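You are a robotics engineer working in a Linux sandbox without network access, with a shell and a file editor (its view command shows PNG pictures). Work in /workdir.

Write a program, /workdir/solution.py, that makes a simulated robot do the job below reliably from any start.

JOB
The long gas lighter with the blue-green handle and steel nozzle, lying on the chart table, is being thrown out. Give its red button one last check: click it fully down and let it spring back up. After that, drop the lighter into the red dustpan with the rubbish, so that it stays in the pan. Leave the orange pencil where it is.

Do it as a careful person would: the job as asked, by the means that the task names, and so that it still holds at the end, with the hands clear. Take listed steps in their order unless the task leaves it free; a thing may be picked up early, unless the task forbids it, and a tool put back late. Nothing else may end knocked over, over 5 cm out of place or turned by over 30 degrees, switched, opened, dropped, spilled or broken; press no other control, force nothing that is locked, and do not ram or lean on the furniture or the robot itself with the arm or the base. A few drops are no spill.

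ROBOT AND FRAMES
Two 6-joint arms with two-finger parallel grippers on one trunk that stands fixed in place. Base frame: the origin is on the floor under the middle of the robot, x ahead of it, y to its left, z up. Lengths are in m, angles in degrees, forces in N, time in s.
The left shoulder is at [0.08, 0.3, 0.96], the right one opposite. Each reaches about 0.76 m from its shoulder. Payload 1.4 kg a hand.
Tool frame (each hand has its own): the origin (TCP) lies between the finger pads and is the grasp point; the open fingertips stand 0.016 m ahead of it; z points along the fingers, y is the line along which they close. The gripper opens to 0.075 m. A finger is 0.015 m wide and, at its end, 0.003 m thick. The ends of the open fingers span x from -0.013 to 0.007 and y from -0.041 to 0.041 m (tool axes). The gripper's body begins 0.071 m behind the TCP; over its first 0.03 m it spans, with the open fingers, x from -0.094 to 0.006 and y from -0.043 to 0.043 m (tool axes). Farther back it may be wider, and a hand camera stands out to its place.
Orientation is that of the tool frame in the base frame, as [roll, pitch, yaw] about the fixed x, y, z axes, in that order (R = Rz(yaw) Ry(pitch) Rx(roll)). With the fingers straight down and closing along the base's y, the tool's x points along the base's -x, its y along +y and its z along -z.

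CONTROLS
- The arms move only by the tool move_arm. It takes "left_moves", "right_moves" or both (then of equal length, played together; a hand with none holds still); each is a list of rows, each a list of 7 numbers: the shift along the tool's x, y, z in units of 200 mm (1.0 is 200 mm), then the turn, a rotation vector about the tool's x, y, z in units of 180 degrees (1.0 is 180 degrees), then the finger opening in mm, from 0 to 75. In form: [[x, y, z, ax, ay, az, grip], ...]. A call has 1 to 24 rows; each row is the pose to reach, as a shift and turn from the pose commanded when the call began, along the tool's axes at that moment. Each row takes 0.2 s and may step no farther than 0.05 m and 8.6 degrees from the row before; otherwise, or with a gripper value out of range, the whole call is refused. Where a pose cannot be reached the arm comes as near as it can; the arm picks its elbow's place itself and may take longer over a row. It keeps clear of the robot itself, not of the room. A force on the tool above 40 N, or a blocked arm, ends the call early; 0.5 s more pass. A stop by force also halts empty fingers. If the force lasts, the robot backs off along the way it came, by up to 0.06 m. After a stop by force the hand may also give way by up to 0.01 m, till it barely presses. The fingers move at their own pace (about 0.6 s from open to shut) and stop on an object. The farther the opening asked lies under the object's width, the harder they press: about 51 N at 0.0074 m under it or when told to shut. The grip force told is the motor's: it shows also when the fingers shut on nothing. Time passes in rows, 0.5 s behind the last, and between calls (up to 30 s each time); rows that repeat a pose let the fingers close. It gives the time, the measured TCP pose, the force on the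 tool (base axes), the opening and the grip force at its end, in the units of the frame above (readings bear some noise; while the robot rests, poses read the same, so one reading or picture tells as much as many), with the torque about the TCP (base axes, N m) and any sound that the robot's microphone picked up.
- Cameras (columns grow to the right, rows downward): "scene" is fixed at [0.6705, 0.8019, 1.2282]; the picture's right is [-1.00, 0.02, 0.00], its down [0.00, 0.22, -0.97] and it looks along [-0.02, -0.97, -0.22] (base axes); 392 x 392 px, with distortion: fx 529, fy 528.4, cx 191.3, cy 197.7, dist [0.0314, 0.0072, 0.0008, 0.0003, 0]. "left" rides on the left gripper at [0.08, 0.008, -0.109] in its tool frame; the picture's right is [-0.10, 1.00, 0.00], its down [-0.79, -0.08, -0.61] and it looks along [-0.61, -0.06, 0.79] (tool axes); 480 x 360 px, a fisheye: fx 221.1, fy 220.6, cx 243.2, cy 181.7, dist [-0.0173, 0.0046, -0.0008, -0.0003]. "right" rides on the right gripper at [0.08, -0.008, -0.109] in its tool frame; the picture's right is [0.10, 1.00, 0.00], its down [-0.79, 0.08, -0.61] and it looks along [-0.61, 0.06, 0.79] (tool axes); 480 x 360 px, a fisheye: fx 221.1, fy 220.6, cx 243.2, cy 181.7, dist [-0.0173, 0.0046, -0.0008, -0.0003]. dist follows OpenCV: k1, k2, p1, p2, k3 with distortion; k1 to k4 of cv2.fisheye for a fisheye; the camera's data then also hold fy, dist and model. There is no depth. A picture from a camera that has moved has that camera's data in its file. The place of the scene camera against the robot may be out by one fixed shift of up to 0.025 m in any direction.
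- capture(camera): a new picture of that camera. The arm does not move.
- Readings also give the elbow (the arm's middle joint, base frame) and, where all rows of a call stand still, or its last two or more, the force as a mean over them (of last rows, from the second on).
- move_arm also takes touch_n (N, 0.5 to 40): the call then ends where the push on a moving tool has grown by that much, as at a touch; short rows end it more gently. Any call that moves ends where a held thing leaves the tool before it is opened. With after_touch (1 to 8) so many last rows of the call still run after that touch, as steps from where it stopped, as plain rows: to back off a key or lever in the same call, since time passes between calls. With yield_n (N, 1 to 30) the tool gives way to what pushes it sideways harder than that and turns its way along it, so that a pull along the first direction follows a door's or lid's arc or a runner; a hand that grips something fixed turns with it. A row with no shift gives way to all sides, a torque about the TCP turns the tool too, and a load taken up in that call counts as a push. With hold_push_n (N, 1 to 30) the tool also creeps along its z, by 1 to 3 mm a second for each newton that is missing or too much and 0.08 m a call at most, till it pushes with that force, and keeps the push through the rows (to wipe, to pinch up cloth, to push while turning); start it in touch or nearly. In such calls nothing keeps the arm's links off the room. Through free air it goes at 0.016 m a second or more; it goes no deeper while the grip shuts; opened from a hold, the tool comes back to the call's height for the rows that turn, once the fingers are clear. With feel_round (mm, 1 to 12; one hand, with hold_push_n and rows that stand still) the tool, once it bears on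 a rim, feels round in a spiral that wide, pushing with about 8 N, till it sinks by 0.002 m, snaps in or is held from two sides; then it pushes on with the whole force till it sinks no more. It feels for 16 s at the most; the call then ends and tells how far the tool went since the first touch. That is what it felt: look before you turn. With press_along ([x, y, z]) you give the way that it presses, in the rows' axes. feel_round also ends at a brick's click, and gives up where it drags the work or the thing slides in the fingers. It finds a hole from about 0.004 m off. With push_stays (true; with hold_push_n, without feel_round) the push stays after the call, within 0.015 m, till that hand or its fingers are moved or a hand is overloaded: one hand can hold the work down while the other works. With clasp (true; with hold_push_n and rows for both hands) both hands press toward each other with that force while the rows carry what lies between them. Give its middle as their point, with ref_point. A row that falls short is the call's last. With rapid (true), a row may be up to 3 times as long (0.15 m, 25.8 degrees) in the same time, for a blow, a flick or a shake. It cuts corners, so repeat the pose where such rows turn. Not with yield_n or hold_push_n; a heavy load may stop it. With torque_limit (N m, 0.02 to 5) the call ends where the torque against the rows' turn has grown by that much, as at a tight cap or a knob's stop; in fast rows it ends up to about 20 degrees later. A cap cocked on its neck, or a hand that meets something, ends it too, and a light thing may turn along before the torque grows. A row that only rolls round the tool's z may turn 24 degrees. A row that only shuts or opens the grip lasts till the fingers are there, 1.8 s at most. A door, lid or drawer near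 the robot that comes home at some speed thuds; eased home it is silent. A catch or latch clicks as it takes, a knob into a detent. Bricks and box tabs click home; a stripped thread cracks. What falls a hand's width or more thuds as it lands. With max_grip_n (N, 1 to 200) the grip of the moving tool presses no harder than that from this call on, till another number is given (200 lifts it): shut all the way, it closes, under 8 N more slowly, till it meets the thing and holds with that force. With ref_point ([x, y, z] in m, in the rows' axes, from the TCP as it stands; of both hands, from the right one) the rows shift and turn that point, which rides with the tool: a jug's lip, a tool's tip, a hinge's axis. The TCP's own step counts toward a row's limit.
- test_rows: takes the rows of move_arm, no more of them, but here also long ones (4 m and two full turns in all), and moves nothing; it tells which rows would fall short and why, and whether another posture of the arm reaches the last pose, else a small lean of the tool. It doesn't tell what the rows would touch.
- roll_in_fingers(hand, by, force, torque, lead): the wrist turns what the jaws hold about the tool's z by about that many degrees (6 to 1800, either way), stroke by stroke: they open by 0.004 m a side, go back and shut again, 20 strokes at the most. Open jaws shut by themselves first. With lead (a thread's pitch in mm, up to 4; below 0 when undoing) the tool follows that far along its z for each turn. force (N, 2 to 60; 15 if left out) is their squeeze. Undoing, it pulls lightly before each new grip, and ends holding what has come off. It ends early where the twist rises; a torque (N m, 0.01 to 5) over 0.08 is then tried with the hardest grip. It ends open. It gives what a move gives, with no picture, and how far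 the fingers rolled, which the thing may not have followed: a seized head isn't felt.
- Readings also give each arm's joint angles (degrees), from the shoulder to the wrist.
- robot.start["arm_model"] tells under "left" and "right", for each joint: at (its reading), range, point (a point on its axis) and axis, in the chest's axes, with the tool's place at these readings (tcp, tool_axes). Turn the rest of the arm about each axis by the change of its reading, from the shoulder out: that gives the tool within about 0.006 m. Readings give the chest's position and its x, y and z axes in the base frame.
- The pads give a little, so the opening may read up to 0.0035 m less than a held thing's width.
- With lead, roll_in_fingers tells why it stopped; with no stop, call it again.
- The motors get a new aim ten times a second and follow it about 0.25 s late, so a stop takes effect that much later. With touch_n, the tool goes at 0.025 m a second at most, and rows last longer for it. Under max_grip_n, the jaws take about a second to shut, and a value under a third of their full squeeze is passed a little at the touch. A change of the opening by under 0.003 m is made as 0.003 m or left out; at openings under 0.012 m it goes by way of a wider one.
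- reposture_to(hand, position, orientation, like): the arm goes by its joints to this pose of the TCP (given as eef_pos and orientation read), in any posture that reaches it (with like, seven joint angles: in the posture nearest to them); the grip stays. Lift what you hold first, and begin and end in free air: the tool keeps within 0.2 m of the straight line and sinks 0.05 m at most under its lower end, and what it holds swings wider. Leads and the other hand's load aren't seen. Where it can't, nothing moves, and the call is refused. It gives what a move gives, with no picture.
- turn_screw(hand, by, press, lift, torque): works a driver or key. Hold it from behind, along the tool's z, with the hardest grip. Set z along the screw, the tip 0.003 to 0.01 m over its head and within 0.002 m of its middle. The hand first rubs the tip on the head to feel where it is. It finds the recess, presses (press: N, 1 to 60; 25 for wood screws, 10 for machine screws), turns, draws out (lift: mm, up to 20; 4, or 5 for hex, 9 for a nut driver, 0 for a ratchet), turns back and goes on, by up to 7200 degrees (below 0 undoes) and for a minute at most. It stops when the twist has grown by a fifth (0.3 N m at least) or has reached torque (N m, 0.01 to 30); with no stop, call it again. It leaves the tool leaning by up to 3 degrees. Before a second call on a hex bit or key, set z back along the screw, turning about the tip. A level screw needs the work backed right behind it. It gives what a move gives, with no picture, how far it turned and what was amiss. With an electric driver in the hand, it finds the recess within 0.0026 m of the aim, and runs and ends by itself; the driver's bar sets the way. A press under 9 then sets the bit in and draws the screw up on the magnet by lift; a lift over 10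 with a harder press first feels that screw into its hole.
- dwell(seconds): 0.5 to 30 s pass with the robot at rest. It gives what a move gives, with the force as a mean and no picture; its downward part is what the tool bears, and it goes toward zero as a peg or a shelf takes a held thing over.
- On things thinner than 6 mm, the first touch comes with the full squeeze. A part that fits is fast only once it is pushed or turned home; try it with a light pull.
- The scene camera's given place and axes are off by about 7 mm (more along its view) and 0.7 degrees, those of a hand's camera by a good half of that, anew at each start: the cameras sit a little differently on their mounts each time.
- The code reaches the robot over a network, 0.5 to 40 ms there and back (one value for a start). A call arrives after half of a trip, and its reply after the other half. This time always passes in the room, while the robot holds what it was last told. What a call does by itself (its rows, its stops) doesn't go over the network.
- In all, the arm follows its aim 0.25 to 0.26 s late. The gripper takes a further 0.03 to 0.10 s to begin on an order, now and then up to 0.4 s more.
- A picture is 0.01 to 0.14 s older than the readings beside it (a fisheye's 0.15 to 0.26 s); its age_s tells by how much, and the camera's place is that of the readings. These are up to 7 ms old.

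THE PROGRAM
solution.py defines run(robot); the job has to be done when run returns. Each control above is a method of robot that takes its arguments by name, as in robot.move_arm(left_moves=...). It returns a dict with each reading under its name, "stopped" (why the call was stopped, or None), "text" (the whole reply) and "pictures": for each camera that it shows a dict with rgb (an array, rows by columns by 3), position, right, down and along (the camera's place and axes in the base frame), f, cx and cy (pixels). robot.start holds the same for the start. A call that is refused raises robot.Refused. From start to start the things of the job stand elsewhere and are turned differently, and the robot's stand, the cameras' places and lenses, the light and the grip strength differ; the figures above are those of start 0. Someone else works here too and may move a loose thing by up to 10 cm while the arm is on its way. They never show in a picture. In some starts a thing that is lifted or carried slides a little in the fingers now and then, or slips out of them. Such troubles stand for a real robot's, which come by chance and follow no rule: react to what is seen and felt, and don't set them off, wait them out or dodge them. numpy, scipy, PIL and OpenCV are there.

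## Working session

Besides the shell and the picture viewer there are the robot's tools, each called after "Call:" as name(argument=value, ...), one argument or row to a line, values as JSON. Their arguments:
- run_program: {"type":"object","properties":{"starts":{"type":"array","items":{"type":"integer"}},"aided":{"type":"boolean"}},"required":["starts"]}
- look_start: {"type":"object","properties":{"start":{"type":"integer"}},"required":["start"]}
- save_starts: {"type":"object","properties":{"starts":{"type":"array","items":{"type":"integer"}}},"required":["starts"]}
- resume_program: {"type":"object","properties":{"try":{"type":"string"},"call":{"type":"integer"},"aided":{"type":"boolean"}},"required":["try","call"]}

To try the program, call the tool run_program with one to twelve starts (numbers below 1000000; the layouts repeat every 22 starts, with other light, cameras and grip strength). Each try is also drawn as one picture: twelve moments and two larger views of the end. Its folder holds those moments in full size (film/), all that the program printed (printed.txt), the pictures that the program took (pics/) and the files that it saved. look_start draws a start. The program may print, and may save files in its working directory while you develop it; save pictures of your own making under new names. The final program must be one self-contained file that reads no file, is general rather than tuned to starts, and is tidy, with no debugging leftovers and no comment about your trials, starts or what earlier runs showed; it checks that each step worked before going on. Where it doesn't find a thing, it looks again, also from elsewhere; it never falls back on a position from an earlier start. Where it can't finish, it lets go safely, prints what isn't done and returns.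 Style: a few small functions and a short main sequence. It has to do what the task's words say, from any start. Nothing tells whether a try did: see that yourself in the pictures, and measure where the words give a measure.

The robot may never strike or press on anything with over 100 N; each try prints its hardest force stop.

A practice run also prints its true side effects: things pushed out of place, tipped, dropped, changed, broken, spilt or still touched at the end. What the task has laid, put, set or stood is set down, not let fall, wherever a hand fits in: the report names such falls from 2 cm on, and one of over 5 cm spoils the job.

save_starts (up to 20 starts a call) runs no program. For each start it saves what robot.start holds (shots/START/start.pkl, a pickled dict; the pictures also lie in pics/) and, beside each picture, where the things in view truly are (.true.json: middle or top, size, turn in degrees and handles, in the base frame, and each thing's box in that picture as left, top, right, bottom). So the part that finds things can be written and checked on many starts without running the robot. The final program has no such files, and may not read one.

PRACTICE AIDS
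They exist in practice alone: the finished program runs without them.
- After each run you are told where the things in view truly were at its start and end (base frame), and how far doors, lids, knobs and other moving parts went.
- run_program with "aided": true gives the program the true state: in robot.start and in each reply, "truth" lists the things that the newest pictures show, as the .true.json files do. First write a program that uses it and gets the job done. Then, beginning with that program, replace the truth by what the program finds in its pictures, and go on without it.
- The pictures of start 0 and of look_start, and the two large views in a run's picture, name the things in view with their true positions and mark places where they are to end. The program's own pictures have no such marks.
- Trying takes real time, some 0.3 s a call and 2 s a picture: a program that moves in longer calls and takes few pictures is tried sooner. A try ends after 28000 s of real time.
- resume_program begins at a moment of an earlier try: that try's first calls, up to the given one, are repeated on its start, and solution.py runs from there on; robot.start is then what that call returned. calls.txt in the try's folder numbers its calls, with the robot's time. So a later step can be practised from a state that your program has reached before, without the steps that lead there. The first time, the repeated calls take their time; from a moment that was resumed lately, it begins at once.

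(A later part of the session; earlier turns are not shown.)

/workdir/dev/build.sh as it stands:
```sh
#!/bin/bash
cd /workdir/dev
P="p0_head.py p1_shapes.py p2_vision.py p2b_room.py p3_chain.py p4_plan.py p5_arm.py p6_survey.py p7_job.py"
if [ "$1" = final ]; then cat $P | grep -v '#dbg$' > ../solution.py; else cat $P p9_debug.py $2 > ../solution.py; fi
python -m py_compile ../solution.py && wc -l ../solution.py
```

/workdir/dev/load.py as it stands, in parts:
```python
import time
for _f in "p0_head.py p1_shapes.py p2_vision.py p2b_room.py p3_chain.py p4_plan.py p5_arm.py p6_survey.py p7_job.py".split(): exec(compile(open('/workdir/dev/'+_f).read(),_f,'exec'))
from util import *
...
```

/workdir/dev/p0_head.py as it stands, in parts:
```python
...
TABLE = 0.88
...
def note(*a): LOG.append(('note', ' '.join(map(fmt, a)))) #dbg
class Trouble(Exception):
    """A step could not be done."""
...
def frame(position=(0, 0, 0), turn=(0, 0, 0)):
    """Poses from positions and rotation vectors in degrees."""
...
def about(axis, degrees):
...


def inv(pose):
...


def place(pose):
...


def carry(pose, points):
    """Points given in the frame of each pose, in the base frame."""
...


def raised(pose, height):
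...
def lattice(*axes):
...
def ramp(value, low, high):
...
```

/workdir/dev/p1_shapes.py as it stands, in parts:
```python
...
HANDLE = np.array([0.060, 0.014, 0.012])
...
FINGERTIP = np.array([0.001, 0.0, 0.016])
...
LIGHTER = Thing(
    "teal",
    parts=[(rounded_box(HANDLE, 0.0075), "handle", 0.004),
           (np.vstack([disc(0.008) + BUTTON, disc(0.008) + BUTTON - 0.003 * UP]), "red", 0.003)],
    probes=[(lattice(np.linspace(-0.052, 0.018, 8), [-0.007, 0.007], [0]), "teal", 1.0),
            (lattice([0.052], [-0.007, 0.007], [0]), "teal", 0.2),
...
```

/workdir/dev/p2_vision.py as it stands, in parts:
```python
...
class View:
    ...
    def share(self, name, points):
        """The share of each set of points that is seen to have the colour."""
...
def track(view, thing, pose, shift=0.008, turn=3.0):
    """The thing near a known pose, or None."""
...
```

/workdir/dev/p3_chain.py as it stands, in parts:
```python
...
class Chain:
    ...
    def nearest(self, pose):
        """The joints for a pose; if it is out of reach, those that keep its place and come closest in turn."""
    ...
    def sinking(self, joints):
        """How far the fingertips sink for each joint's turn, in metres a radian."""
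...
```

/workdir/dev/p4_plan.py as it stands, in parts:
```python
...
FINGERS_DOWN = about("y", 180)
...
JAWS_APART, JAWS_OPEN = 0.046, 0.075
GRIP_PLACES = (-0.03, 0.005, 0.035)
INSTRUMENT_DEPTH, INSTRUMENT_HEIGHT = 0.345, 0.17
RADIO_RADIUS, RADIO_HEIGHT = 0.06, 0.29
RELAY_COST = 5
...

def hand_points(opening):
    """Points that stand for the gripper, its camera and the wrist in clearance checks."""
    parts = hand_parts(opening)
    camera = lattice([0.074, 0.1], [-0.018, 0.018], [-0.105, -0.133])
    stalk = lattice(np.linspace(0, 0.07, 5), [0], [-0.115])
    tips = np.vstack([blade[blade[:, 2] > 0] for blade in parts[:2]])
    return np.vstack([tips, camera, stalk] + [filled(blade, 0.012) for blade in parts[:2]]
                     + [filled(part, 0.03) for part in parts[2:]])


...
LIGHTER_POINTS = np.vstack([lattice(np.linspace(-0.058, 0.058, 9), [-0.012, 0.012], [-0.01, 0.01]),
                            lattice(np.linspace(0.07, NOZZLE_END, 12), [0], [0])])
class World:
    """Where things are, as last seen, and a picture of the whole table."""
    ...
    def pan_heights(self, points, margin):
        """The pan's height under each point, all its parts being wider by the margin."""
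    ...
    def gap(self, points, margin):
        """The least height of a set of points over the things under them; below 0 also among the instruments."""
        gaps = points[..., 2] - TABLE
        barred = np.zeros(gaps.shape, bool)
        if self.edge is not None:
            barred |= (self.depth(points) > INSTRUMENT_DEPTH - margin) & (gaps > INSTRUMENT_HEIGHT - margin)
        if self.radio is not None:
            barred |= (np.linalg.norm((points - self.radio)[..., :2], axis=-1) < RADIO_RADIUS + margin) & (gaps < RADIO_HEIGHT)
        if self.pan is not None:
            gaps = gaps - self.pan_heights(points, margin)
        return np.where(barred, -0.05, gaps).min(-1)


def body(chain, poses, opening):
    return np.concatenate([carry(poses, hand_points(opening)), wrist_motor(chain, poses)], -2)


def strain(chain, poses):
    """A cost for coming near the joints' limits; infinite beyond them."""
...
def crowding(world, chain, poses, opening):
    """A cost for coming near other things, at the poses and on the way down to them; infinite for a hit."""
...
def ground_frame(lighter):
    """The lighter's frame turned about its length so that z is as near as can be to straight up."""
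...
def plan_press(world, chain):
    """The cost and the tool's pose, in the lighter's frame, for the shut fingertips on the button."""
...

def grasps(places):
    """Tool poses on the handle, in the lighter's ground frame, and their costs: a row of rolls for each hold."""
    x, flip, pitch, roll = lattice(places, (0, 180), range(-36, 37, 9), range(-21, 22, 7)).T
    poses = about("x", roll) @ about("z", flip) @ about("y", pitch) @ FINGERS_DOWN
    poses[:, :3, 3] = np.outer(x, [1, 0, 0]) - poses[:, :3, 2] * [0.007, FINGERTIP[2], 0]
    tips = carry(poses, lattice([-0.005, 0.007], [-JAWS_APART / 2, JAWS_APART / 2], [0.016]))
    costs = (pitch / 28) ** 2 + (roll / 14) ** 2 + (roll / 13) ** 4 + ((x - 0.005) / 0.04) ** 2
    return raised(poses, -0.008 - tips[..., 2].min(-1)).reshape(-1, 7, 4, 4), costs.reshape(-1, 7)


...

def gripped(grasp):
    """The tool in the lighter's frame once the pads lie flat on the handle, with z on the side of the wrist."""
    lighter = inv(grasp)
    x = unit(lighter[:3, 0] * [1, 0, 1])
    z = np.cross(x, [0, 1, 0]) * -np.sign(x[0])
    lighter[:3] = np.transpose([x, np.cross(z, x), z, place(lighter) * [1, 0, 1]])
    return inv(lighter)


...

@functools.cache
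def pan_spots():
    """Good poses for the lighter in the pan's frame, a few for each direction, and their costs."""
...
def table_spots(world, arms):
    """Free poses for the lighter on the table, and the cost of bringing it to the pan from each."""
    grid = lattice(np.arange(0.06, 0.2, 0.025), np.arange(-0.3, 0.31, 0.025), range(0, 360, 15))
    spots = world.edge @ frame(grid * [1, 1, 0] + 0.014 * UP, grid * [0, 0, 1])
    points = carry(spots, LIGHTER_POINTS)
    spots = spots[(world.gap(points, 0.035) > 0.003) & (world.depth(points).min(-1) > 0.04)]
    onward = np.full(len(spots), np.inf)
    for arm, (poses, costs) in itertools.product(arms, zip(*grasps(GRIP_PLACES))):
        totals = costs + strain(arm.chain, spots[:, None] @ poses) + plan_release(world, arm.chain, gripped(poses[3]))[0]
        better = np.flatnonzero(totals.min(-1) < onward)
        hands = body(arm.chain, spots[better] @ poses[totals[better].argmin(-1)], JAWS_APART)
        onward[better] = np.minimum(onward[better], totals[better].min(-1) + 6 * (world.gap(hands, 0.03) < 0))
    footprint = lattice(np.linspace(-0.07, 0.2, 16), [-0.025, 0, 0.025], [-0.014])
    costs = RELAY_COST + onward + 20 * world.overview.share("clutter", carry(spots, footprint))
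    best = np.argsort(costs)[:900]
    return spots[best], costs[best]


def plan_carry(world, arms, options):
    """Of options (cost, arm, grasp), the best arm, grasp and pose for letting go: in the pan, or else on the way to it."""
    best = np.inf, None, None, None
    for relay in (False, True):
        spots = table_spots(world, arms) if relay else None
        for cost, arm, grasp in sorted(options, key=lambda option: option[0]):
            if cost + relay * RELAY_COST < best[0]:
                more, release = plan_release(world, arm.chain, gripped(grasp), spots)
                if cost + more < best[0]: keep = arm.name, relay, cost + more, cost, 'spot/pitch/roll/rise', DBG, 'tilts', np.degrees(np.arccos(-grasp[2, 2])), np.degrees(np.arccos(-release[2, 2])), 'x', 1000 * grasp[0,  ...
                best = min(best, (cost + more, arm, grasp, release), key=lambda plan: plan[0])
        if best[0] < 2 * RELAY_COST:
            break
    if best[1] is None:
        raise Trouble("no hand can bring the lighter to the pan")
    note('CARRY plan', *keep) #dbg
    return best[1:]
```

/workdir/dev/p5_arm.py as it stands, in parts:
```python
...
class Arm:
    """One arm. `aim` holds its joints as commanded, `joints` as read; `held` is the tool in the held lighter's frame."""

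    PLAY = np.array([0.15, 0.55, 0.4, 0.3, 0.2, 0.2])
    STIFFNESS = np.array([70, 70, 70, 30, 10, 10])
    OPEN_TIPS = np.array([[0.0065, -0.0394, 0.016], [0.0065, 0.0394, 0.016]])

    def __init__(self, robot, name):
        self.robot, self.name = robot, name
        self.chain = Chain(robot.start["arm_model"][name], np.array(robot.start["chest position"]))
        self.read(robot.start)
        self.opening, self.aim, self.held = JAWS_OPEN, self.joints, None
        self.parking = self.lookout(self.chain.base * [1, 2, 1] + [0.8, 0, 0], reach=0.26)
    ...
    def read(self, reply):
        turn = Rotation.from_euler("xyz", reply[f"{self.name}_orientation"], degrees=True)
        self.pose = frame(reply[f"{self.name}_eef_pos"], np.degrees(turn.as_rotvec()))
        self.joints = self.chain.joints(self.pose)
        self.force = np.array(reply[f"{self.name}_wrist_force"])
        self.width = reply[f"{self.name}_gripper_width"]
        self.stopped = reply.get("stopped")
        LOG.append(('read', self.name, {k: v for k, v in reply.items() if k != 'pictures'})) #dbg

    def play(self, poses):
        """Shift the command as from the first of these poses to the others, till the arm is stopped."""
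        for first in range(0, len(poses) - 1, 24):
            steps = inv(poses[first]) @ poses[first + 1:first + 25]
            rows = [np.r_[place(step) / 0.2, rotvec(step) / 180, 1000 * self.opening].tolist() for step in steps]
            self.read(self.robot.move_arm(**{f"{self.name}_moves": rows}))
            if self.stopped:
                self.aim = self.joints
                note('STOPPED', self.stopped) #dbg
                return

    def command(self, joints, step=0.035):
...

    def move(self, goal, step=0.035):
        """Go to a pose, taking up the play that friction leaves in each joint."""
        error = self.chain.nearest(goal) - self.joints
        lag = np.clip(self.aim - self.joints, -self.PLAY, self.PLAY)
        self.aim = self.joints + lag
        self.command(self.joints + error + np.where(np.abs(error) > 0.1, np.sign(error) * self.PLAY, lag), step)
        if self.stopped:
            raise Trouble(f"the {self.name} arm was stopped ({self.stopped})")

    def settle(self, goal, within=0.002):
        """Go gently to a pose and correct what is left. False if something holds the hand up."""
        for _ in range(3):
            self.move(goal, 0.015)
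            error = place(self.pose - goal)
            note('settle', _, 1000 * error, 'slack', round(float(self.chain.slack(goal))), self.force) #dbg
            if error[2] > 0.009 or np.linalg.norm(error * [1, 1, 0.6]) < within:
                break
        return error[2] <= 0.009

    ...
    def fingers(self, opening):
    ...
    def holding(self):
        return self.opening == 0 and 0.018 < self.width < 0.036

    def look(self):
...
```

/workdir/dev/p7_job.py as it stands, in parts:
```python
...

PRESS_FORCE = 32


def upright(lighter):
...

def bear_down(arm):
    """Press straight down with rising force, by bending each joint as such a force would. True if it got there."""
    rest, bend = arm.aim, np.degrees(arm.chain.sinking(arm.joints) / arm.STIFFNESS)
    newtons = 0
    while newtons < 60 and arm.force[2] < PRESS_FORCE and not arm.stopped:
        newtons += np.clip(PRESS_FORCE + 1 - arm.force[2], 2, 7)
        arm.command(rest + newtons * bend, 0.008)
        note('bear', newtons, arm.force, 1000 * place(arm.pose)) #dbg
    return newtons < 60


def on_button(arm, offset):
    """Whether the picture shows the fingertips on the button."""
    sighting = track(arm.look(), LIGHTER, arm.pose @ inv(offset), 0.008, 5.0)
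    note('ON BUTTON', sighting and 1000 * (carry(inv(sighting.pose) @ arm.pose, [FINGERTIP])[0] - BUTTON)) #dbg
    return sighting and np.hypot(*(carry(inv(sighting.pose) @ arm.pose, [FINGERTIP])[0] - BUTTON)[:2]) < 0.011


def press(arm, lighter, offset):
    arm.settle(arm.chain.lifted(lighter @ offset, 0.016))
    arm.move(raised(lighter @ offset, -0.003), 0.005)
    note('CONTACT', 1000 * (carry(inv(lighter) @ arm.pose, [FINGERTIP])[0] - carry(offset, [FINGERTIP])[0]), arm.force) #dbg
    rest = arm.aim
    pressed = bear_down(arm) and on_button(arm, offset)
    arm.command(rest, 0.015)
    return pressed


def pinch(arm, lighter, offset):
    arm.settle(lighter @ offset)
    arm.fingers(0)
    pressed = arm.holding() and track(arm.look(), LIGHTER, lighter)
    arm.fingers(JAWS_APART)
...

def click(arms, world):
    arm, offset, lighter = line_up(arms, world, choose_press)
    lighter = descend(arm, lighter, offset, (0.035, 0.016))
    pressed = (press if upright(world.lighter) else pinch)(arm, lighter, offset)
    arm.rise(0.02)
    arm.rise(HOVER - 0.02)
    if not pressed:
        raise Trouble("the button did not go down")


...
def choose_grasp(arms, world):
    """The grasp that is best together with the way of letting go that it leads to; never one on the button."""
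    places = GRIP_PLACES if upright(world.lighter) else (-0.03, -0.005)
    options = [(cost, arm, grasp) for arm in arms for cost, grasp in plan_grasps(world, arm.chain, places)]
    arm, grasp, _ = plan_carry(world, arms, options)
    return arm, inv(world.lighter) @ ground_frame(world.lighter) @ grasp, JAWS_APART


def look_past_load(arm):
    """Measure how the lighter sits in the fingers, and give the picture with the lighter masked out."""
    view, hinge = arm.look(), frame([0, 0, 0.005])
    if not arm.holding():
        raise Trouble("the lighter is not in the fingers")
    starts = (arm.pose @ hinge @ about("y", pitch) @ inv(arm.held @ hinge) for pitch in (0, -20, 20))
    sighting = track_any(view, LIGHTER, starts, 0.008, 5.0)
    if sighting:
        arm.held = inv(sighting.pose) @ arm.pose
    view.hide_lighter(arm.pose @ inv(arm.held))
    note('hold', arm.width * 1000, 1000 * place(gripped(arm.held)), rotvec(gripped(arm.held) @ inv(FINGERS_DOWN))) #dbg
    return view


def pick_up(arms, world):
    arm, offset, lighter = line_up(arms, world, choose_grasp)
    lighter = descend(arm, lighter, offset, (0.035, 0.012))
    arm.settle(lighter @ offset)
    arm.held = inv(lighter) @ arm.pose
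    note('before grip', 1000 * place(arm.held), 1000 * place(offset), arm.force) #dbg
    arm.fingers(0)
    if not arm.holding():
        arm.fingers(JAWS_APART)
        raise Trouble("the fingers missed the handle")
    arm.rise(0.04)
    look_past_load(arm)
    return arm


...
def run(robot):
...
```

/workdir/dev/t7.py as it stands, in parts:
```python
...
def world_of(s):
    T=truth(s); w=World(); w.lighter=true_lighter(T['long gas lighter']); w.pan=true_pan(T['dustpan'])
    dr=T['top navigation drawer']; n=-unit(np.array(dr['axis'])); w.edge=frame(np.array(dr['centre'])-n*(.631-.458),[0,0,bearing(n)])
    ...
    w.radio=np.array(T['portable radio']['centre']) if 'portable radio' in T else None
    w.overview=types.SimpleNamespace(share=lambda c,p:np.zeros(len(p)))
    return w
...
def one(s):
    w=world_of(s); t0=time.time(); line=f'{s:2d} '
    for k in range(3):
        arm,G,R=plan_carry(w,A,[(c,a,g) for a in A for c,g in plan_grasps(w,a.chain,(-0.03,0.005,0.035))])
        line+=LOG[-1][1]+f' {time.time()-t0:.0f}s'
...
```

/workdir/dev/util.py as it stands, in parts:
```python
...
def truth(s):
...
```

View /tmp/z.png

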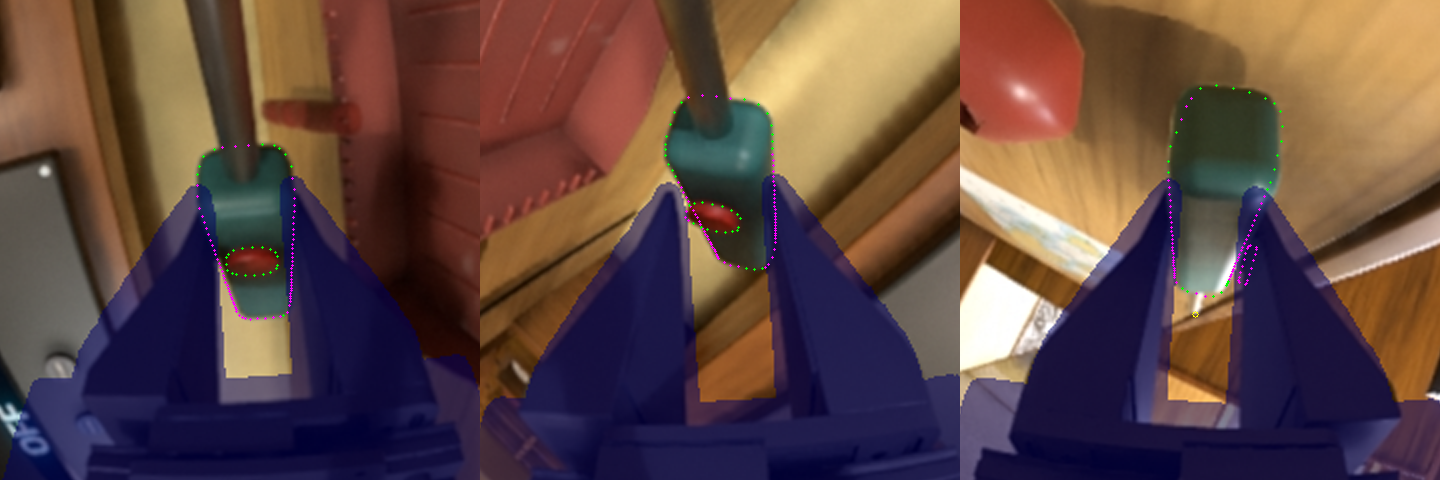

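```bash
cd /workdir/dev; mkdir -p bak1; cp p*.py bak1/; python - <<'E'
import re
def sub(f,a,b):
    s=open(f).read(); assert s.count(a)==1,(f,a,s.count(a)); open(f,'w').write(s.replace(a,b))
def between(f,a,b,new):
    s=open(f).read(); i=s.index(a); j=s.index(b,i); open(f,'w').write(s[:i]+new+s[j:])
f='p5_arm.py'
sub(f,"PLAY = np.array([0.15, 0.55, 0.4, 0.3, 0.2, 0.2])","PLAY = np.array([0.18, 0.75, 0.33, 0.2, 0.27, 0.23])")
sub(f,"STIFFNESS = np.array([70, 70, 70, 30, 10, 10])","STIFFNESS = np.array([75, 73, 77, 15, 10, 10])")
sub(f,'''        self.stopped = reply.get("stopped")\n''','''        self.stopped, self.clicked = reply.get("stopped"), "click" in str(reply.get("heard"))\n''')
between(f,"    def move(self","        if self.stopped:\n            raise",'''    def move(self, goal, step=0.035):
        """Go to a pose, aiming beyond it by the play that friction leaves in each joint."""
        joints = self.chain.nearest(goal)
        way, error = np.sign(joints - self.joints), np.abs(joints - self.joints)
        advance = np.maximum(way * (joints - self.aim) + self.PLAY, 0.7 * error)
        slack = np.clip(self.aim, joints - 2 * self.PLAY, joints + 2 * self.PLAY)
        self.command(np.where(error > 0.1, self.aim + way * advance, slack), step)
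''')
sub(f,"if error[2] > 0.009 or np.linalg","if error[2] > 0.014 or np.linalg")
sub(f,"0.018 < self.width < 0.036","0.005 < self.width < 0.036")
f='p4_plan.py'
sub(f,"GRIP_PLACES = (-0.03, 0.005, 0.035)\n","HANDLE_PLACES, NOZZLE_PLACES = (-0.03, 0.005, 0.035), (0.1, 0.145)\n")
between(f,"def grasps(places)","def gripped",'''def grasps(x):
    """Tool poses at a place along the lighter, in its ground frame, and their costs: a row of approaches for each hold.

    The handle can be taken from a little to one side. The thin nozzle can be taken askew, and then swings into line.
    """
    if x < HANDLE[0]:
        pitches, sides, depth, cost = range(-36, 37, 9), (range(-21, 22, 7), [0]), 0.008, ((x - 0.005) / 0.04) ** 2
    else:
        pitches, sides, depth, cost = (-36, -27, -18), ((-7, 0, 7), range(-45, 46, 15)), 0.011, 80 * x
    flip, pitch, roll, skew = lattice((0, 180), pitches, *sides).T
    poses = about("x", roll) @ about("z", flip) @ about("y", pitch) @ FINGERS_DOWN
    poses[:, :3, 3] = -poses[:, :3, 2] * [0.007, FINGERTIP[2], 0]
    tips = carry(poses, lattice([-0.005, 0.007], [-JAWS_APART / 2, JAWS_APART / 2], [FINGERTIP[2]]))
    poses = frame([x, 0, 0]) @ about("z", skew) @ raised(poses, -depth - tips[..., 2].min(-1))
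    costs = cost + (pitch / 28) ** 2 + (roll / 14) ** 2 + (roll / 13) ** 4 + (skew / 25) ** 2
    return poses.reshape(2 * len(pitches), -1, 4, 4), costs.reshape(2 * len(pitches), -1)


def plan_grasps(world, chain, places):
    """The cost and the best tool pose of each hold that the arm can take on the lighter as it lies."""
    ground = ground_frame(world.lighter)
    for poses, costs in map(grasps, places):
        costs += strain(chain, ground @ poses)
        in_reach = np.isfinite(costs)
        costs[in_reach] += crowding(world, chain, ground @ poses[in_reach], JAWS_APART)
        for row, grasp in zip(costs, poses[np.arange(len(poses)), costs.argmin(-1)]):
            if np.isfinite(row.min()):
                yield row.min() + max(world.clutter(ground @ grasp @ inv(gripped(grasp))) - world.clutter(ground), 0), grasp


''')
sub(f,'''        return np.where(barred, -0.05, gaps).min(-1)
''','''        return np.where(barred, -0.05, gaps).min(-1)

    def clutter(self, lighters):
        """A cost for other things seen where the lighter would lie."""
        footprint = lattice(np.linspace(-0.07, 0.2, 16), [-0.025, 0, 0.025], [-0.014])
        return 20 * self.overview.share("clutter", carry(lighters, footprint))
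''')
sub(f,"itertools.product(arms, zip(*grasps(GRIP_PLACES))):","itertools.product(arms, holds):")
sub(f,"    onward = np.full(len(spots), np.inf)\n","    onward = np.full(len(spots), np.inf)\n    holds = [hold for x in HANDLE_PLACES for hold in zip(*grasps(x))]\n")
sub(f,'''    footprint = lattice(np.linspace(-0.07, 0.2, 16), [-0.025, 0, 0.025], [-0.014])
    costs = RELAY_COST + onward + 20 * world.overview.share("clutter", carry(spots, footprint))
''','''    costs = RELAY_COST + onward + world.clutter(spots)
''')
sub(f,"'x', 1000 * grasp[0, 3] #dbg","'x', 1000 * grasp[0, 3], 'skew', np.degrees(np.arcsin(grasp[0, 1])) #dbg")
f='p7_job.py'
sub(f,"PRESS_FORCE = 32\n","FIRM_PRESS, HARDEST_PRESS = 22, 32\n")
between(f,"def bear_down","def click(",'''def bear_down(arm):
    """Press straight down, by bending each joint as such a force would, till well past the click. True if it clicked."""
    rest, bend = arm.aim, np.degrees(arm.chain.sinking(arm.joints) / arm.STIFFNESS)
    newtons, enough, clicked = 0, HARDEST_PRESS, False
    while newtons < 1.5 * HARDEST_PRESS and arm.force[2] < enough and not arm.stopped:
        newtons += np.clip(enough + 1 - arm.force[2], 2, 6)
        arm.command(rest + newtons * bend, 0.008)
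        note('bear', newtons, arm.force, 1000 * place(arm.pose), arm.clicked) #dbg
        if arm.clicked and not clicked:
            clicked, enough = True, np.clip(arm.force[2] + 5, FIRM_PRESS, HARDEST_PRESS)
    return clicked


def press(arm, lighter, offset):
    arm.move(raised(lighter @ offset, -0.003), 0.005)
    note('CONTACT', 1000 * (carry(inv(lighter) @ arm.pose, [FINGERTIP])[0] - carry(offset, [FINGERTIP])[0]), arm.force) #dbg
    rest = arm.aim
    clicked = bear_down(arm)
    arm.look() #dbg
    arm.command(rest, 0.01)
    return clicked


def pinch(arm, lighter, offset):
    arm.settle(lighter @ offset)
    arm.fingers(0)
    clicked = arm.clicked
    arm.fingers(JAWS_APART)
    return clicked


''')
sub(f,"    pressed = (press if","    clicked = (press if")
sub(f,'''    if not pressed:
        raise Trouble("the button did not go down")''','''    if not clicked:
        raise Trouble("the button did not click")''')
sub(f,"places = GRIP_PLACES if upright(world.lighter) else (-0.03, -0.005)","places = (HANDLE_PLACES if upright(world.lighter) else HANDLE_PLACES[:2]) + NOZZLE_PLACES")
between(f,"    view, hinge = arm.look()","    if sighting:\n        arm.held",'''    view = arm.look()
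    if not arm.holding():
        raise Trouble("the lighter is not in the fingers")
    sighting = track(view, LIGHTER, arm.pose @ inv(arm.held), 0.008, 5.0)
''')
sub(f,"    arm.held = inv(lighter) @ arm.pose\n    note('before grip', 1000 * place(arm.held)","    arm.held = inv(lighter) @ ground_frame(lighter) @ gripped(inv(ground_frame(lighter)) @ arm.pose)\n    note('before grip', 1000 * place(inv(lighter) @ arm.pose)")
E
grep -n "settle(arm.chain.lifted(lighter @ offset, 0.016))" bak1/p7_job.py; sed -i 's/(-0.03,0.005,0.035)/HANDLE_PLACES+NOZZLE_PLACES/' t7.py
cat > t26.py <<'E'
exec(open('t7.py').read().split("def one")[0])
ch=A[0].chain
def row(r):
    g=[]
    for rel in range(0,181,15):
        w=World(); w.overview=types.SimpleNamespace(share=lambda c,p:np.zeros(p.shape[:-2])); w.lighter=frame([*(ch.base[:2]+[r,0]),TABLE+.012],[0,0,rel])
        G=plan_grasps(w,ch,HANDLE_PLACES); N=plan_grasps(w,ch,NOZZLE_PLACES)
        g.append(f'{min([c for c,_ in G],default=99):2.0f}|{min([c for c,_ in N],default=99):2.0f}')
    return f'{r:.2f} '+'  '.join(g)
with mp.Pool(2) as P: print('\n'.join(P.map(row,np.arange(.56,.75,.02))))
E
sed -i 's/np.zeros(len(p))/np.zeros(p.shape[:-2])/' t7.py; python t26.py
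```

```text
43:    arm.settle(arm.chain.lifted(lighter @ offset, 0.016))
0.56  1|99   1|99   1|99   1|99   2|13   2|11   9|11   2|10   2| 9   1| 8   1| 8   1| 8   1| 8
0.58  2|99   2|99   2|99   2|99   2|99   5|14   9|12   4|11   2| 9   2| 9   2| 8   1| 8   1| 8
0.60  2|99   2|99   2|99   3|99   4|99  10|99  99|15   9|12   4|10   3| 9   2| 9   2| 8   2| 8
0.62  2|99   2|99   3|99   5|99  10|99  99|99  99|99  99|14   5|10   4| 9   3| 9   2| 9   2| 8
0.64  3|99   3|99   5|99   6|99  11|99  99|99  99|99  99|99  11|11   5|10   4| 9   3| 9   2| 9
0.66 99|99  13|99  12|99  12|99  99|99  99|99  99|99  99|99  99|15  12|10  11|10  12| 9  99| 9
0.68 99|99  99|99  99|99  99|99  99|99  99|99  99|99  99|99  99|99  99|12  99|10  99|10  99|10
0.70 99|99  99|99  99|99  99|99  99|99  99|99  99|99  99|99  99|99  99|15  99|12  99|10  99|10
0.72 99|99  99|99  99|99  99|99  99|99  99|99  99|99  99|99  99|99  99|99  99|14  99|13  99|13
0.74 99|99  99|99  99|99  99|99  99|99  99|99  99|99  99|99  99|99  99|99  99|99  99|13  99|13
```

```bash
cd /workdir/dev; cat > t28.py <<'E'
exec(open('t7.py').read().split("def one")[0])
def one(s):
    rng=np.random.default_rng(s); w=world_of(s); T=truth(s); L0=w.lighter; out=[]
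    pen=[t for n,t in T.items() if 'pencil' in n]
    P=carry(frame(pen[0]['centre'],[0,0,pen[0]['yaw']]),lattice(np.linspace(-.5,.5,12)*max(pen[0]['size']),[0],[0])) if pen else np.zeros((1,3))
    for k in range(400):
        a=rng.uniform(0,2*np.pi); m=rng.uniform(.05,.1); w.lighter=frame([m*np.cos(a),m*np.sin(a),0])@L0
        pts=carry(w.lighter,LIGHTER_POINTS)
        if w.pan_heights(pts,0.01).max()>0 or w.depth(pts).min()<0.005 or np.linalg.norm(pts[:,None]-P,axis=-1).min()<0.02: continue
        G=[c for a in A for c,g in plan_grasps(w,a.chain,HANDLE_PLACES)]; g=min(G,default=99); n0=n=99
        if g>8:
            N=[(c,abs(x[0,1])>.2) for a in A for c,x in plan_grasps(w,a.chain,NOZZLE_PLACES)]
            n=min([c for c,_ in N],default=99); n0=min([c for c,k in N if not k],default=99)
        out.append((g,n0,n,min(plan_press(w,a.chain)[0] for a in A)))
        if len(out)==30: break
    o=np.array(out); return s,len(o),(o[:,0]>8).mean(),(o[:,0]>50).mean(),(o[:,:2].min(1)>50).mean(),(o[:,:3].min(1)>50).mean(),o[:,3].max()
with mp.Pool(2) as P: R=np.array(P.map(one,range(22),1))
np.set_printoptions(precision=2,suppress=True); print(R); print(R.mean(0))
E
time python t28.py
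```

```text
[[ 0.   30.    0.    0.    0.    0.    0.96]
 [ 1.   30.    0.    0.    0.    0.    0.18]
 [ 2.   30.    0.    0.    0.    0.    0.43]
 [ 3.   30.    0.33  0.13  0.13  0.13  3.4 ]
 [ 4.   30.    0.03  0.    0.    0.    1.53]
 [ 5.   30.    0.    0.    0.    0.    2.73]
 [ 6.   30.    0.    0.    0.    0.    0.6 ]
 [ 7.   30.    0.    0.    0.    0.    1.03]
 [ 8.   30.    0.    0.    0.    0.    2.7 ]
 [ 9.   30.    0.    0.    0.    0.    1.05]
 [10.   30.    0.03  0.    0.    0.    3.38]
 [11.   30.    0.    0.    0.    0.    1.58]
 [12.   30.    0.    0.    0.    0.    0.25]
 [13.   30.    0.    0.    0.    0.    1.2 ]
 [14.   30.    0.    0.    0.    0.    0.69]
 [15.   30.    0.    0.    0.    0.    0.41]
 [16.   30.    0.33  0.33  0.    0.    5.03]
 [17.   30.    0.    0.    0.    0.    1.48]
 [18.   30.    0.    0.    0.    0.    0.63]
 [19.   30.    0.    0.    0.    0.    0.45]
 [20.   30.    0.    0.    0.    0.    2.32]
 [21.   30.    0.    0.    0.    0.    0.52]]
[10.5  30.    0.03  0.02  0.01  0.01  1.48]
real	1m32.979s
user	2m53.613s
sys	0m5.770s
```

```bash
cd /workdir/dev; cat > ed.py <<'E'
def sub(f,a,b):
    s=open(f).read(); assert s.count(a)==1,(f,a,s.count(a)); open(f,'w').write(s.replace(a,b))
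def between(f,a,b,new):
    s=open(f).read(); i=s.index(a); j=s.index(b,i); open(f,'w').write(s[:i]+new+s[j:])
E
python - <<'E'
from ed import *
f='p4_plan.py'
between(f,"def grasps(x)","def gripped",'''def grasps(x):
    """Tool poses at a place along the lighter, in its ground frame, and their costs: a row of rolls for each hold."""
    on_nozzle = x > HANDLE[0]
    pitches, rolls = ((-36, -27, -18), (-7, 0, 7)) if on_nozzle else (range(-36, 37, 9), range(-35, 36, 7))
    flip, pitch, roll = lattice((0, 180), pitches, rolls).T
    poses = about("x", roll) @ about("z", flip) @ about("y", pitch) @ FINGERS_DOWN
    poses[:, :3, 3] = [x, 0, 0] - poses[:, :3, 2] * [0.007, FINGERTIP[2], 0]
    tips = carry(poses, lattice([-0.005, 0.007], [-JAWS_APART / 2, JAWS_APART / 2], [FINGERTIP[2]]))
    depth = 0.008 + 0.0035 * np.maximum(ramp(np.abs(roll), 0, 21), on_nozzle)
    costs = (pitch / 28) ** 2 + (roll / 14) ** 2 + (roll / 13) ** 4 + (80 * x if on_nozzle else ((x - 0.005) / 0.04) ** 2)
    return raised(poses, -depth - tips[..., 2].min(-1)).reshape(-1, len(rolls), 4, 4), costs.reshape(-1, len(rolls))


def plan_grasps(world, chain, places):
    """The cost and the best tool pose of each hold that the arm can take on the lighter as it lies."""
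    for poses, costs in map(grasps, places):
        tools = ground_frame(world.lighter) @ poses
        costs += strain(chain, tools)
        in_reach = np.isfinite(costs)
        costs[in_reach] += crowding(world, chain, tools[in_reach], JAWS_APART)
        yield from ((row.min(), rolls[row.argmin()]) for row, rolls in zip(costs, poses) if np.isfinite(row.min()))


''')
between(f,"\n    def clutter(self","\n\ndef body(","")
sub(f,'''    costs = RELAY_COST + onward + world.clutter(spots)
''','''    footprint = lattice(np.linspace(-0.07, 0.2, 16), [-0.025, 0, 0.025], [-0.014])
    costs = RELAY_COST + onward + 20 * world.overview.share("clutter", carry(spots, footprint))
''')
sub(f,"    holds = [hold for x in HANDLE_PLACES for hold in zip(*grasps(x))]\n","    holds = [(poses[costs < 10], costs[costs < 10]) for x in HANDLE_PLACES for poses, costs in zip(*grasps(x))]\n")
sub(f,"gripped(poses[3])","gripped(poses[costs.argmin()])")
sub(f,", 'skew', np.degrees(np.arcsin(grasp[0, 1])) #dbg",", 'roll', np.degrees(np.arcsin(grasp[2, 1])) #dbg")
E
sed -n '/^class World/,/^def strain/p' p4_plan.py | tail -20; python t26.py; time python t7.py "range(22)" | sed 's/spot\/pitch\/roll\/rise //; s/CARRY plan//'
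```

```text
        return np.where(grip, PAN_TOP, footprint * np.where(hollow, floor, np.maximum(wall, floor)))

    def gap(self, points, margin):
        """The least height of a set of points over the things under them; below 0 also among the instruments."""
        gaps = points[..., 2] - TABLE
        barred = np.zeros(gaps.shape, bool)
        if self.edge is not None:
            barred |= (self.depth(points) > INSTRUMENT_DEPTH - margin) & (gaps > INSTRUMENT_HEIGHT - margin)
        if self.radio is not None:
            barred |= (np.linalg.norm((points - self.radio)[..., :2], axis=-1) < RADIO_RADIUS + margin) & (gaps < RADIO_HEIGHT)
        if self.pan is not None:
            gaps = gaps - self.pan_heights(points, margin)
        return np.where(barred, -0.05, gaps).min(-1)


def body(chain, poses, opening):
    return np.concatenate([carry(poses, hand_points(opening)), wrist_motor(chain, poses)], -2)


def strain(chain, poses):
0.56  1|99   1|99   1|99   1|99   2|99   2|99   5|99   2|99   2| 9   1| 8   1| 8   1| 8   1| 8
0.58  2|99   2|99   2|99   2|99   2|99   5|99  99|99   4|99   2| 9   2| 9   2| 8   1| 8   1| 8
0.60  2|99   2|99   2|99   3|99   4|99  99|99  99|99  99|99   4|10   3| 9   2| 8   2| 8   2| 8
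0.62  2|99   2|99   3|99   5|99  12|99  99|99  99|99  99|99   5|99   4| 9   3| 9   2| 9   2| 8
0.64  3|99   3|99   5|99   6|99  99|99  99|99  99|99  99|99  99|99   5|10   4| 9   3| 9   2| 9
0.66 99|99  99|99  99|99  99|99  99|99  99|99  99|99  99|99  99|99  99|14  99|10  99| 9  99| 9
0.68 99|99  99|99  99|99  99|99  99|99  99|99  99|99  99|99  99|99  99|15  99|10  99|10  99|10
0.70 99|99  99|99  99|99  99|99  99|99  99|99  99|99  99|99  99|99  99|99  99|13  99|10  99|10
0.72 99|99  99|99  99|99  99|99  99|99  99|99  99|99  99|99  99|99  99|99  99|14  99|13  99|13
0.74 99|99  99|99  99|99  99|99  99|99  99|99  99|99  99|99  99|99  99|99  99|99  99|13  99|13
 0  left False 3.63 0.48 (0.80 -10.00 50.00 15.00) tilts 11.38 49.28 x 6.10 roll 7.00 3s
 1  left False 3.65 0.44 (0.80 -10.00 40.00 15.00) tilts 18.00 39.54 x 7.16 roll 0.00 4s
 2  right False 3.85 2.29 (0.80 -10.00 -10.00 12.00) tilts 36.58 46.96 x 0.89 roll -7.00 4s
 3  right False 3.80 2.04 (0.80 0.00 20.00 6.00) tilts 36.58 40.52 x 0.89 roll 7.00 4s
 4  left False 9.56 1.02 (3.00 -20.00 70.00 24.00) tilts 11.38 68.23 x 36.10 roll -7.00 5s
 5  left True 13.17 1.43 (11.70 0.00 0.00 0.00) tilts 27.00 27.00 x 8.18 roll 0.00 46s -> [0.3  0.54 0.89] -45
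      left False 6.74 1.65 (0.80 -20.00 0.00 19.00) tilts 36.00 56.00 x 0.89 roll 0.00 78s
 6  right False 6.83 2.22 (3.00 0.00 40.00 14.00) tilts 36.00 51.70 x 39.11 roll 0.00 7s
 7  right False 4.43 2.22 (0.80 0.00 30.00 11.00) tilts 36.00 45.52 x 39.11 roll 0.00 8s
 8  left True 21.68 0.98 (20.50 0.00 -10.00 2.00) tilts 18.00 20.51 x 37.16 roll 0.00 26s -> [0.52 0.37 0.9 ] 90
      left True 13.33 0.45 (11.40 -10.00 40.00 15.00) tilts 18.00 48.41 x 2.84 roll 0.00 67s -> [ 0.52 -0.13  0.91] -90
      right False 6.35 0.98 (0.80 -10.00 70.00 27.00) tilts 18.00 68.04 x 37.16 roll 0.00 74s
 9  left False 7.30 0.81 (1.50 0.00 60.00 26.00) tilts 9.00 60.41 x 36.10 roll 0.00 3s
10  left False 5.17 1.35 (2.00 0.00 -40.00 13.00) tilts 27.83 46.96 x 8.18 roll -7.00 1s
11  left True 8.33 0.41 (7.90 0.00 -10.00 2.00) tilts 18.00 20.51 x 7.16 roll 0.00 19s -> [ 0.47 -0.02  0.9 ] 90
      right False 2.85 0.41 (0.80 -10.00 30.00 15.00) tilts 18.00 40.76 x 2.84 roll 0.00 22s
12  right False 1.86 0.98 (0.80 0.00 10.00 3.00) tilts 18.00 20.51 x 37.16 roll 0.00 6s
13  right False 10.29 4.66 (2.00 10.00 40.00 29.00) tilts 38.28 59.45 x 39.11 roll -14.00 19s
14  left False 5.53 0.93 (0.80 -30.00 10.00 29.00) tilts 27.00 57.80 x 1.82 roll 0.00 6s
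15  left False 2.22 0.67 (0.80 0.00 30.00 11.00) tilts 9.00 31.20 x 36.10 roll 0.00 2s
16  left True 11.86 2.22 (9.60 0.00 0.00 0.00) tilts 36.00 36.00 x 39.11 roll 0.00 22s -> [0.52 0.03 0.89] 90
      right False 6.14 2.91 (2.10 0.00 0.00 0.00) tilts 27.83 27.00 x -33.18 roll -7.00 25s
17  left False 8.04 2.22 (2.00 0.00 -50.00 25.00) tilts 36.00 58.67 x 39.11 roll 0.00 1s
18  right False 4.61 2.22 (0.80 0.00 30.00 11.00) tilts 36.00 45.52 x 39.11 roll 0.00 5s
19  right False 1.86 0.98 (0.80 0.00 10.00 3.00) tilts 18.00 20.51 x 37.16 roll 0.00 4s
20  left False 3.86 1.04 (0.80 -10.00 50.00 15.00) tilts 18.00 49.03 x 37.16 roll 0.00 1s
21  right False 3.44 1.65 (0.80 0.00 -10.00 3.00) tilts 36.00 37.18 x 0.89 roll 0.00 4s
real	2m26.283s
user	4m39.582s
sys	0m4.623s
```

```bash
cd /workdir/dev; python - <<'E'
from ed import *
f='p4_plan.py'
sub(f,"[-JAWS_APART / 2, JAWS_APART / 2], [FINGERTIP[2]]))","[-0.026, 0.026], [FINGERTIP[2]]))")
sub(f,"0.008 + 0.0035 * np.maximum","0.008 + 0.0038 * np.maximum")
E
python t26.py; cat > t29.py <<'E'
exec(open('t7.py').read().split("if __name__")[0])
import cProfile,pstats
cProfile.run('one(5)','/tmp/prof'); pstats.Stats('/tmp/prof').sort_stats('cumtime').print_stats(22)
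E
python t29.py | tail -28 | cut -c1-130
```

```text
0.56  1|99   1|99   1|99   1|99   2|99   2|99   5|99   2|99   2| 9   1| 8   1| 8   1| 8   1| 8
0.58  2|99   2|99   2|99   2|99   2|99   5|99   9|99   4|99   2| 9   2| 9   2| 8   1| 8   1| 8
0.60  2|99   2|99   2|99   3|99   4|99   9|99  26|99   9|99   4|10   3| 9   2| 8   2| 8   2| 8
0.62  2|99   2|99   3|99   5|99  11|99  26|99  26|99  26|99   5|99   4| 9   3| 9   2| 9   2| 8
0.64  3|99   3|99   5|99   6|99  12|99  28|99  59|99  27|99  11|99   5|10   4| 9   3| 9   2| 9
0.66 99|99  13|99  12|99  12|99  28|99  60|99  99|99  59|99  27|99  11|14  11|10  11| 9  99| 9
0.68 99|99  99|99  28|99  28|99  61|99  99|99  99|99  99|99  61|99  28|15  28|10  62|10  99|10
0.70 99|99  99|99  99|99  62|99  99|99  99|99  99|99  99|99  63|99  61|99  62|13  99|10  99|10
0.72 99|99  99|99  99|99  99|99  99|99  99|99  99|99  99|99  99|99  99|99  99|14  99|13  99|13
0.74 99|99  99|99  99|99  99|99  99|99  99|99  99|99  99|99  99|99  99|99  99|99  99|13  99|13
   Ordered by: cumulative time
   List reduced from 257 to 22 due to restriction <22>

   ncalls  tottime  percall  cumtime  percall filename:lineno(function)
        1    0.000    0.000   78.879   78.879 {built-in method builtins.exec}
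        1    0.000    0.000   78.879   78.879 <string>:1(<module>)
        1    0.000    0.000   78.879   78.879 <string>:11(one)
        2    0.019    0.009   78.396   39.198 p4_plan.py:241(plan_carry)
      174    0.830    0.005   77.063    0.443 p4_plan.py:196(plan_release)
      174    0.047    0.000   71.318    0.410 p4_plan.py:100(cheapest)
     1686    0.241    0.000   71.189    0.042 p4_plan.py:209(extra)
     1706    1.538    0.001   54.388    0.032 p4_plan.py:91(crowding)
     7086    0.246    0.000   47.396    0.007 p4_plan.py:19(hand_points)
    42516    1.751    0.000   45.266    0.001 p4_plan.py:12(filled)
        1    0.134    0.134   39.883   39.883 p4_plan.py:222(table_spots)
     5206    0.581    0.000   39.718    0.008 p4_plan.py:81(body)
    42925   36.556    0.001   36.556    0.001 {method 'argsort' of 'numpy.ndarray' objects}
    13717    1.804    0.000   17.477    0.001 p4_plan.py:68(gap)
    13717    9.731    0.001   12.222    0.001 p4_plan.py:57(pan_heights)
     1706    0.029    0.000    9.326    0.005 {built-in method builtins.sum}
     8530    0.076    0.000    9.297    0.001 p4_plan.py:94(<genexpr>)
     1988    0.206    0.000    4.435    0.002 p3_chain.py:42(slack)
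     1988    1.089    0.001    3.852    0.002 p3_chain.py:18(joints)
      302    0.042    0.000    3.796    0.013 p4_plan.py:85(strain)
```

```bash
cd /workdir/dev; python - <<'E'
from ed import *
sub('p4_plan.py',"def hand_points(opening):","@functools.cache\ndef hand_points(opening):")
E
./build.sh
```

```text
1235 ../solution.py
```

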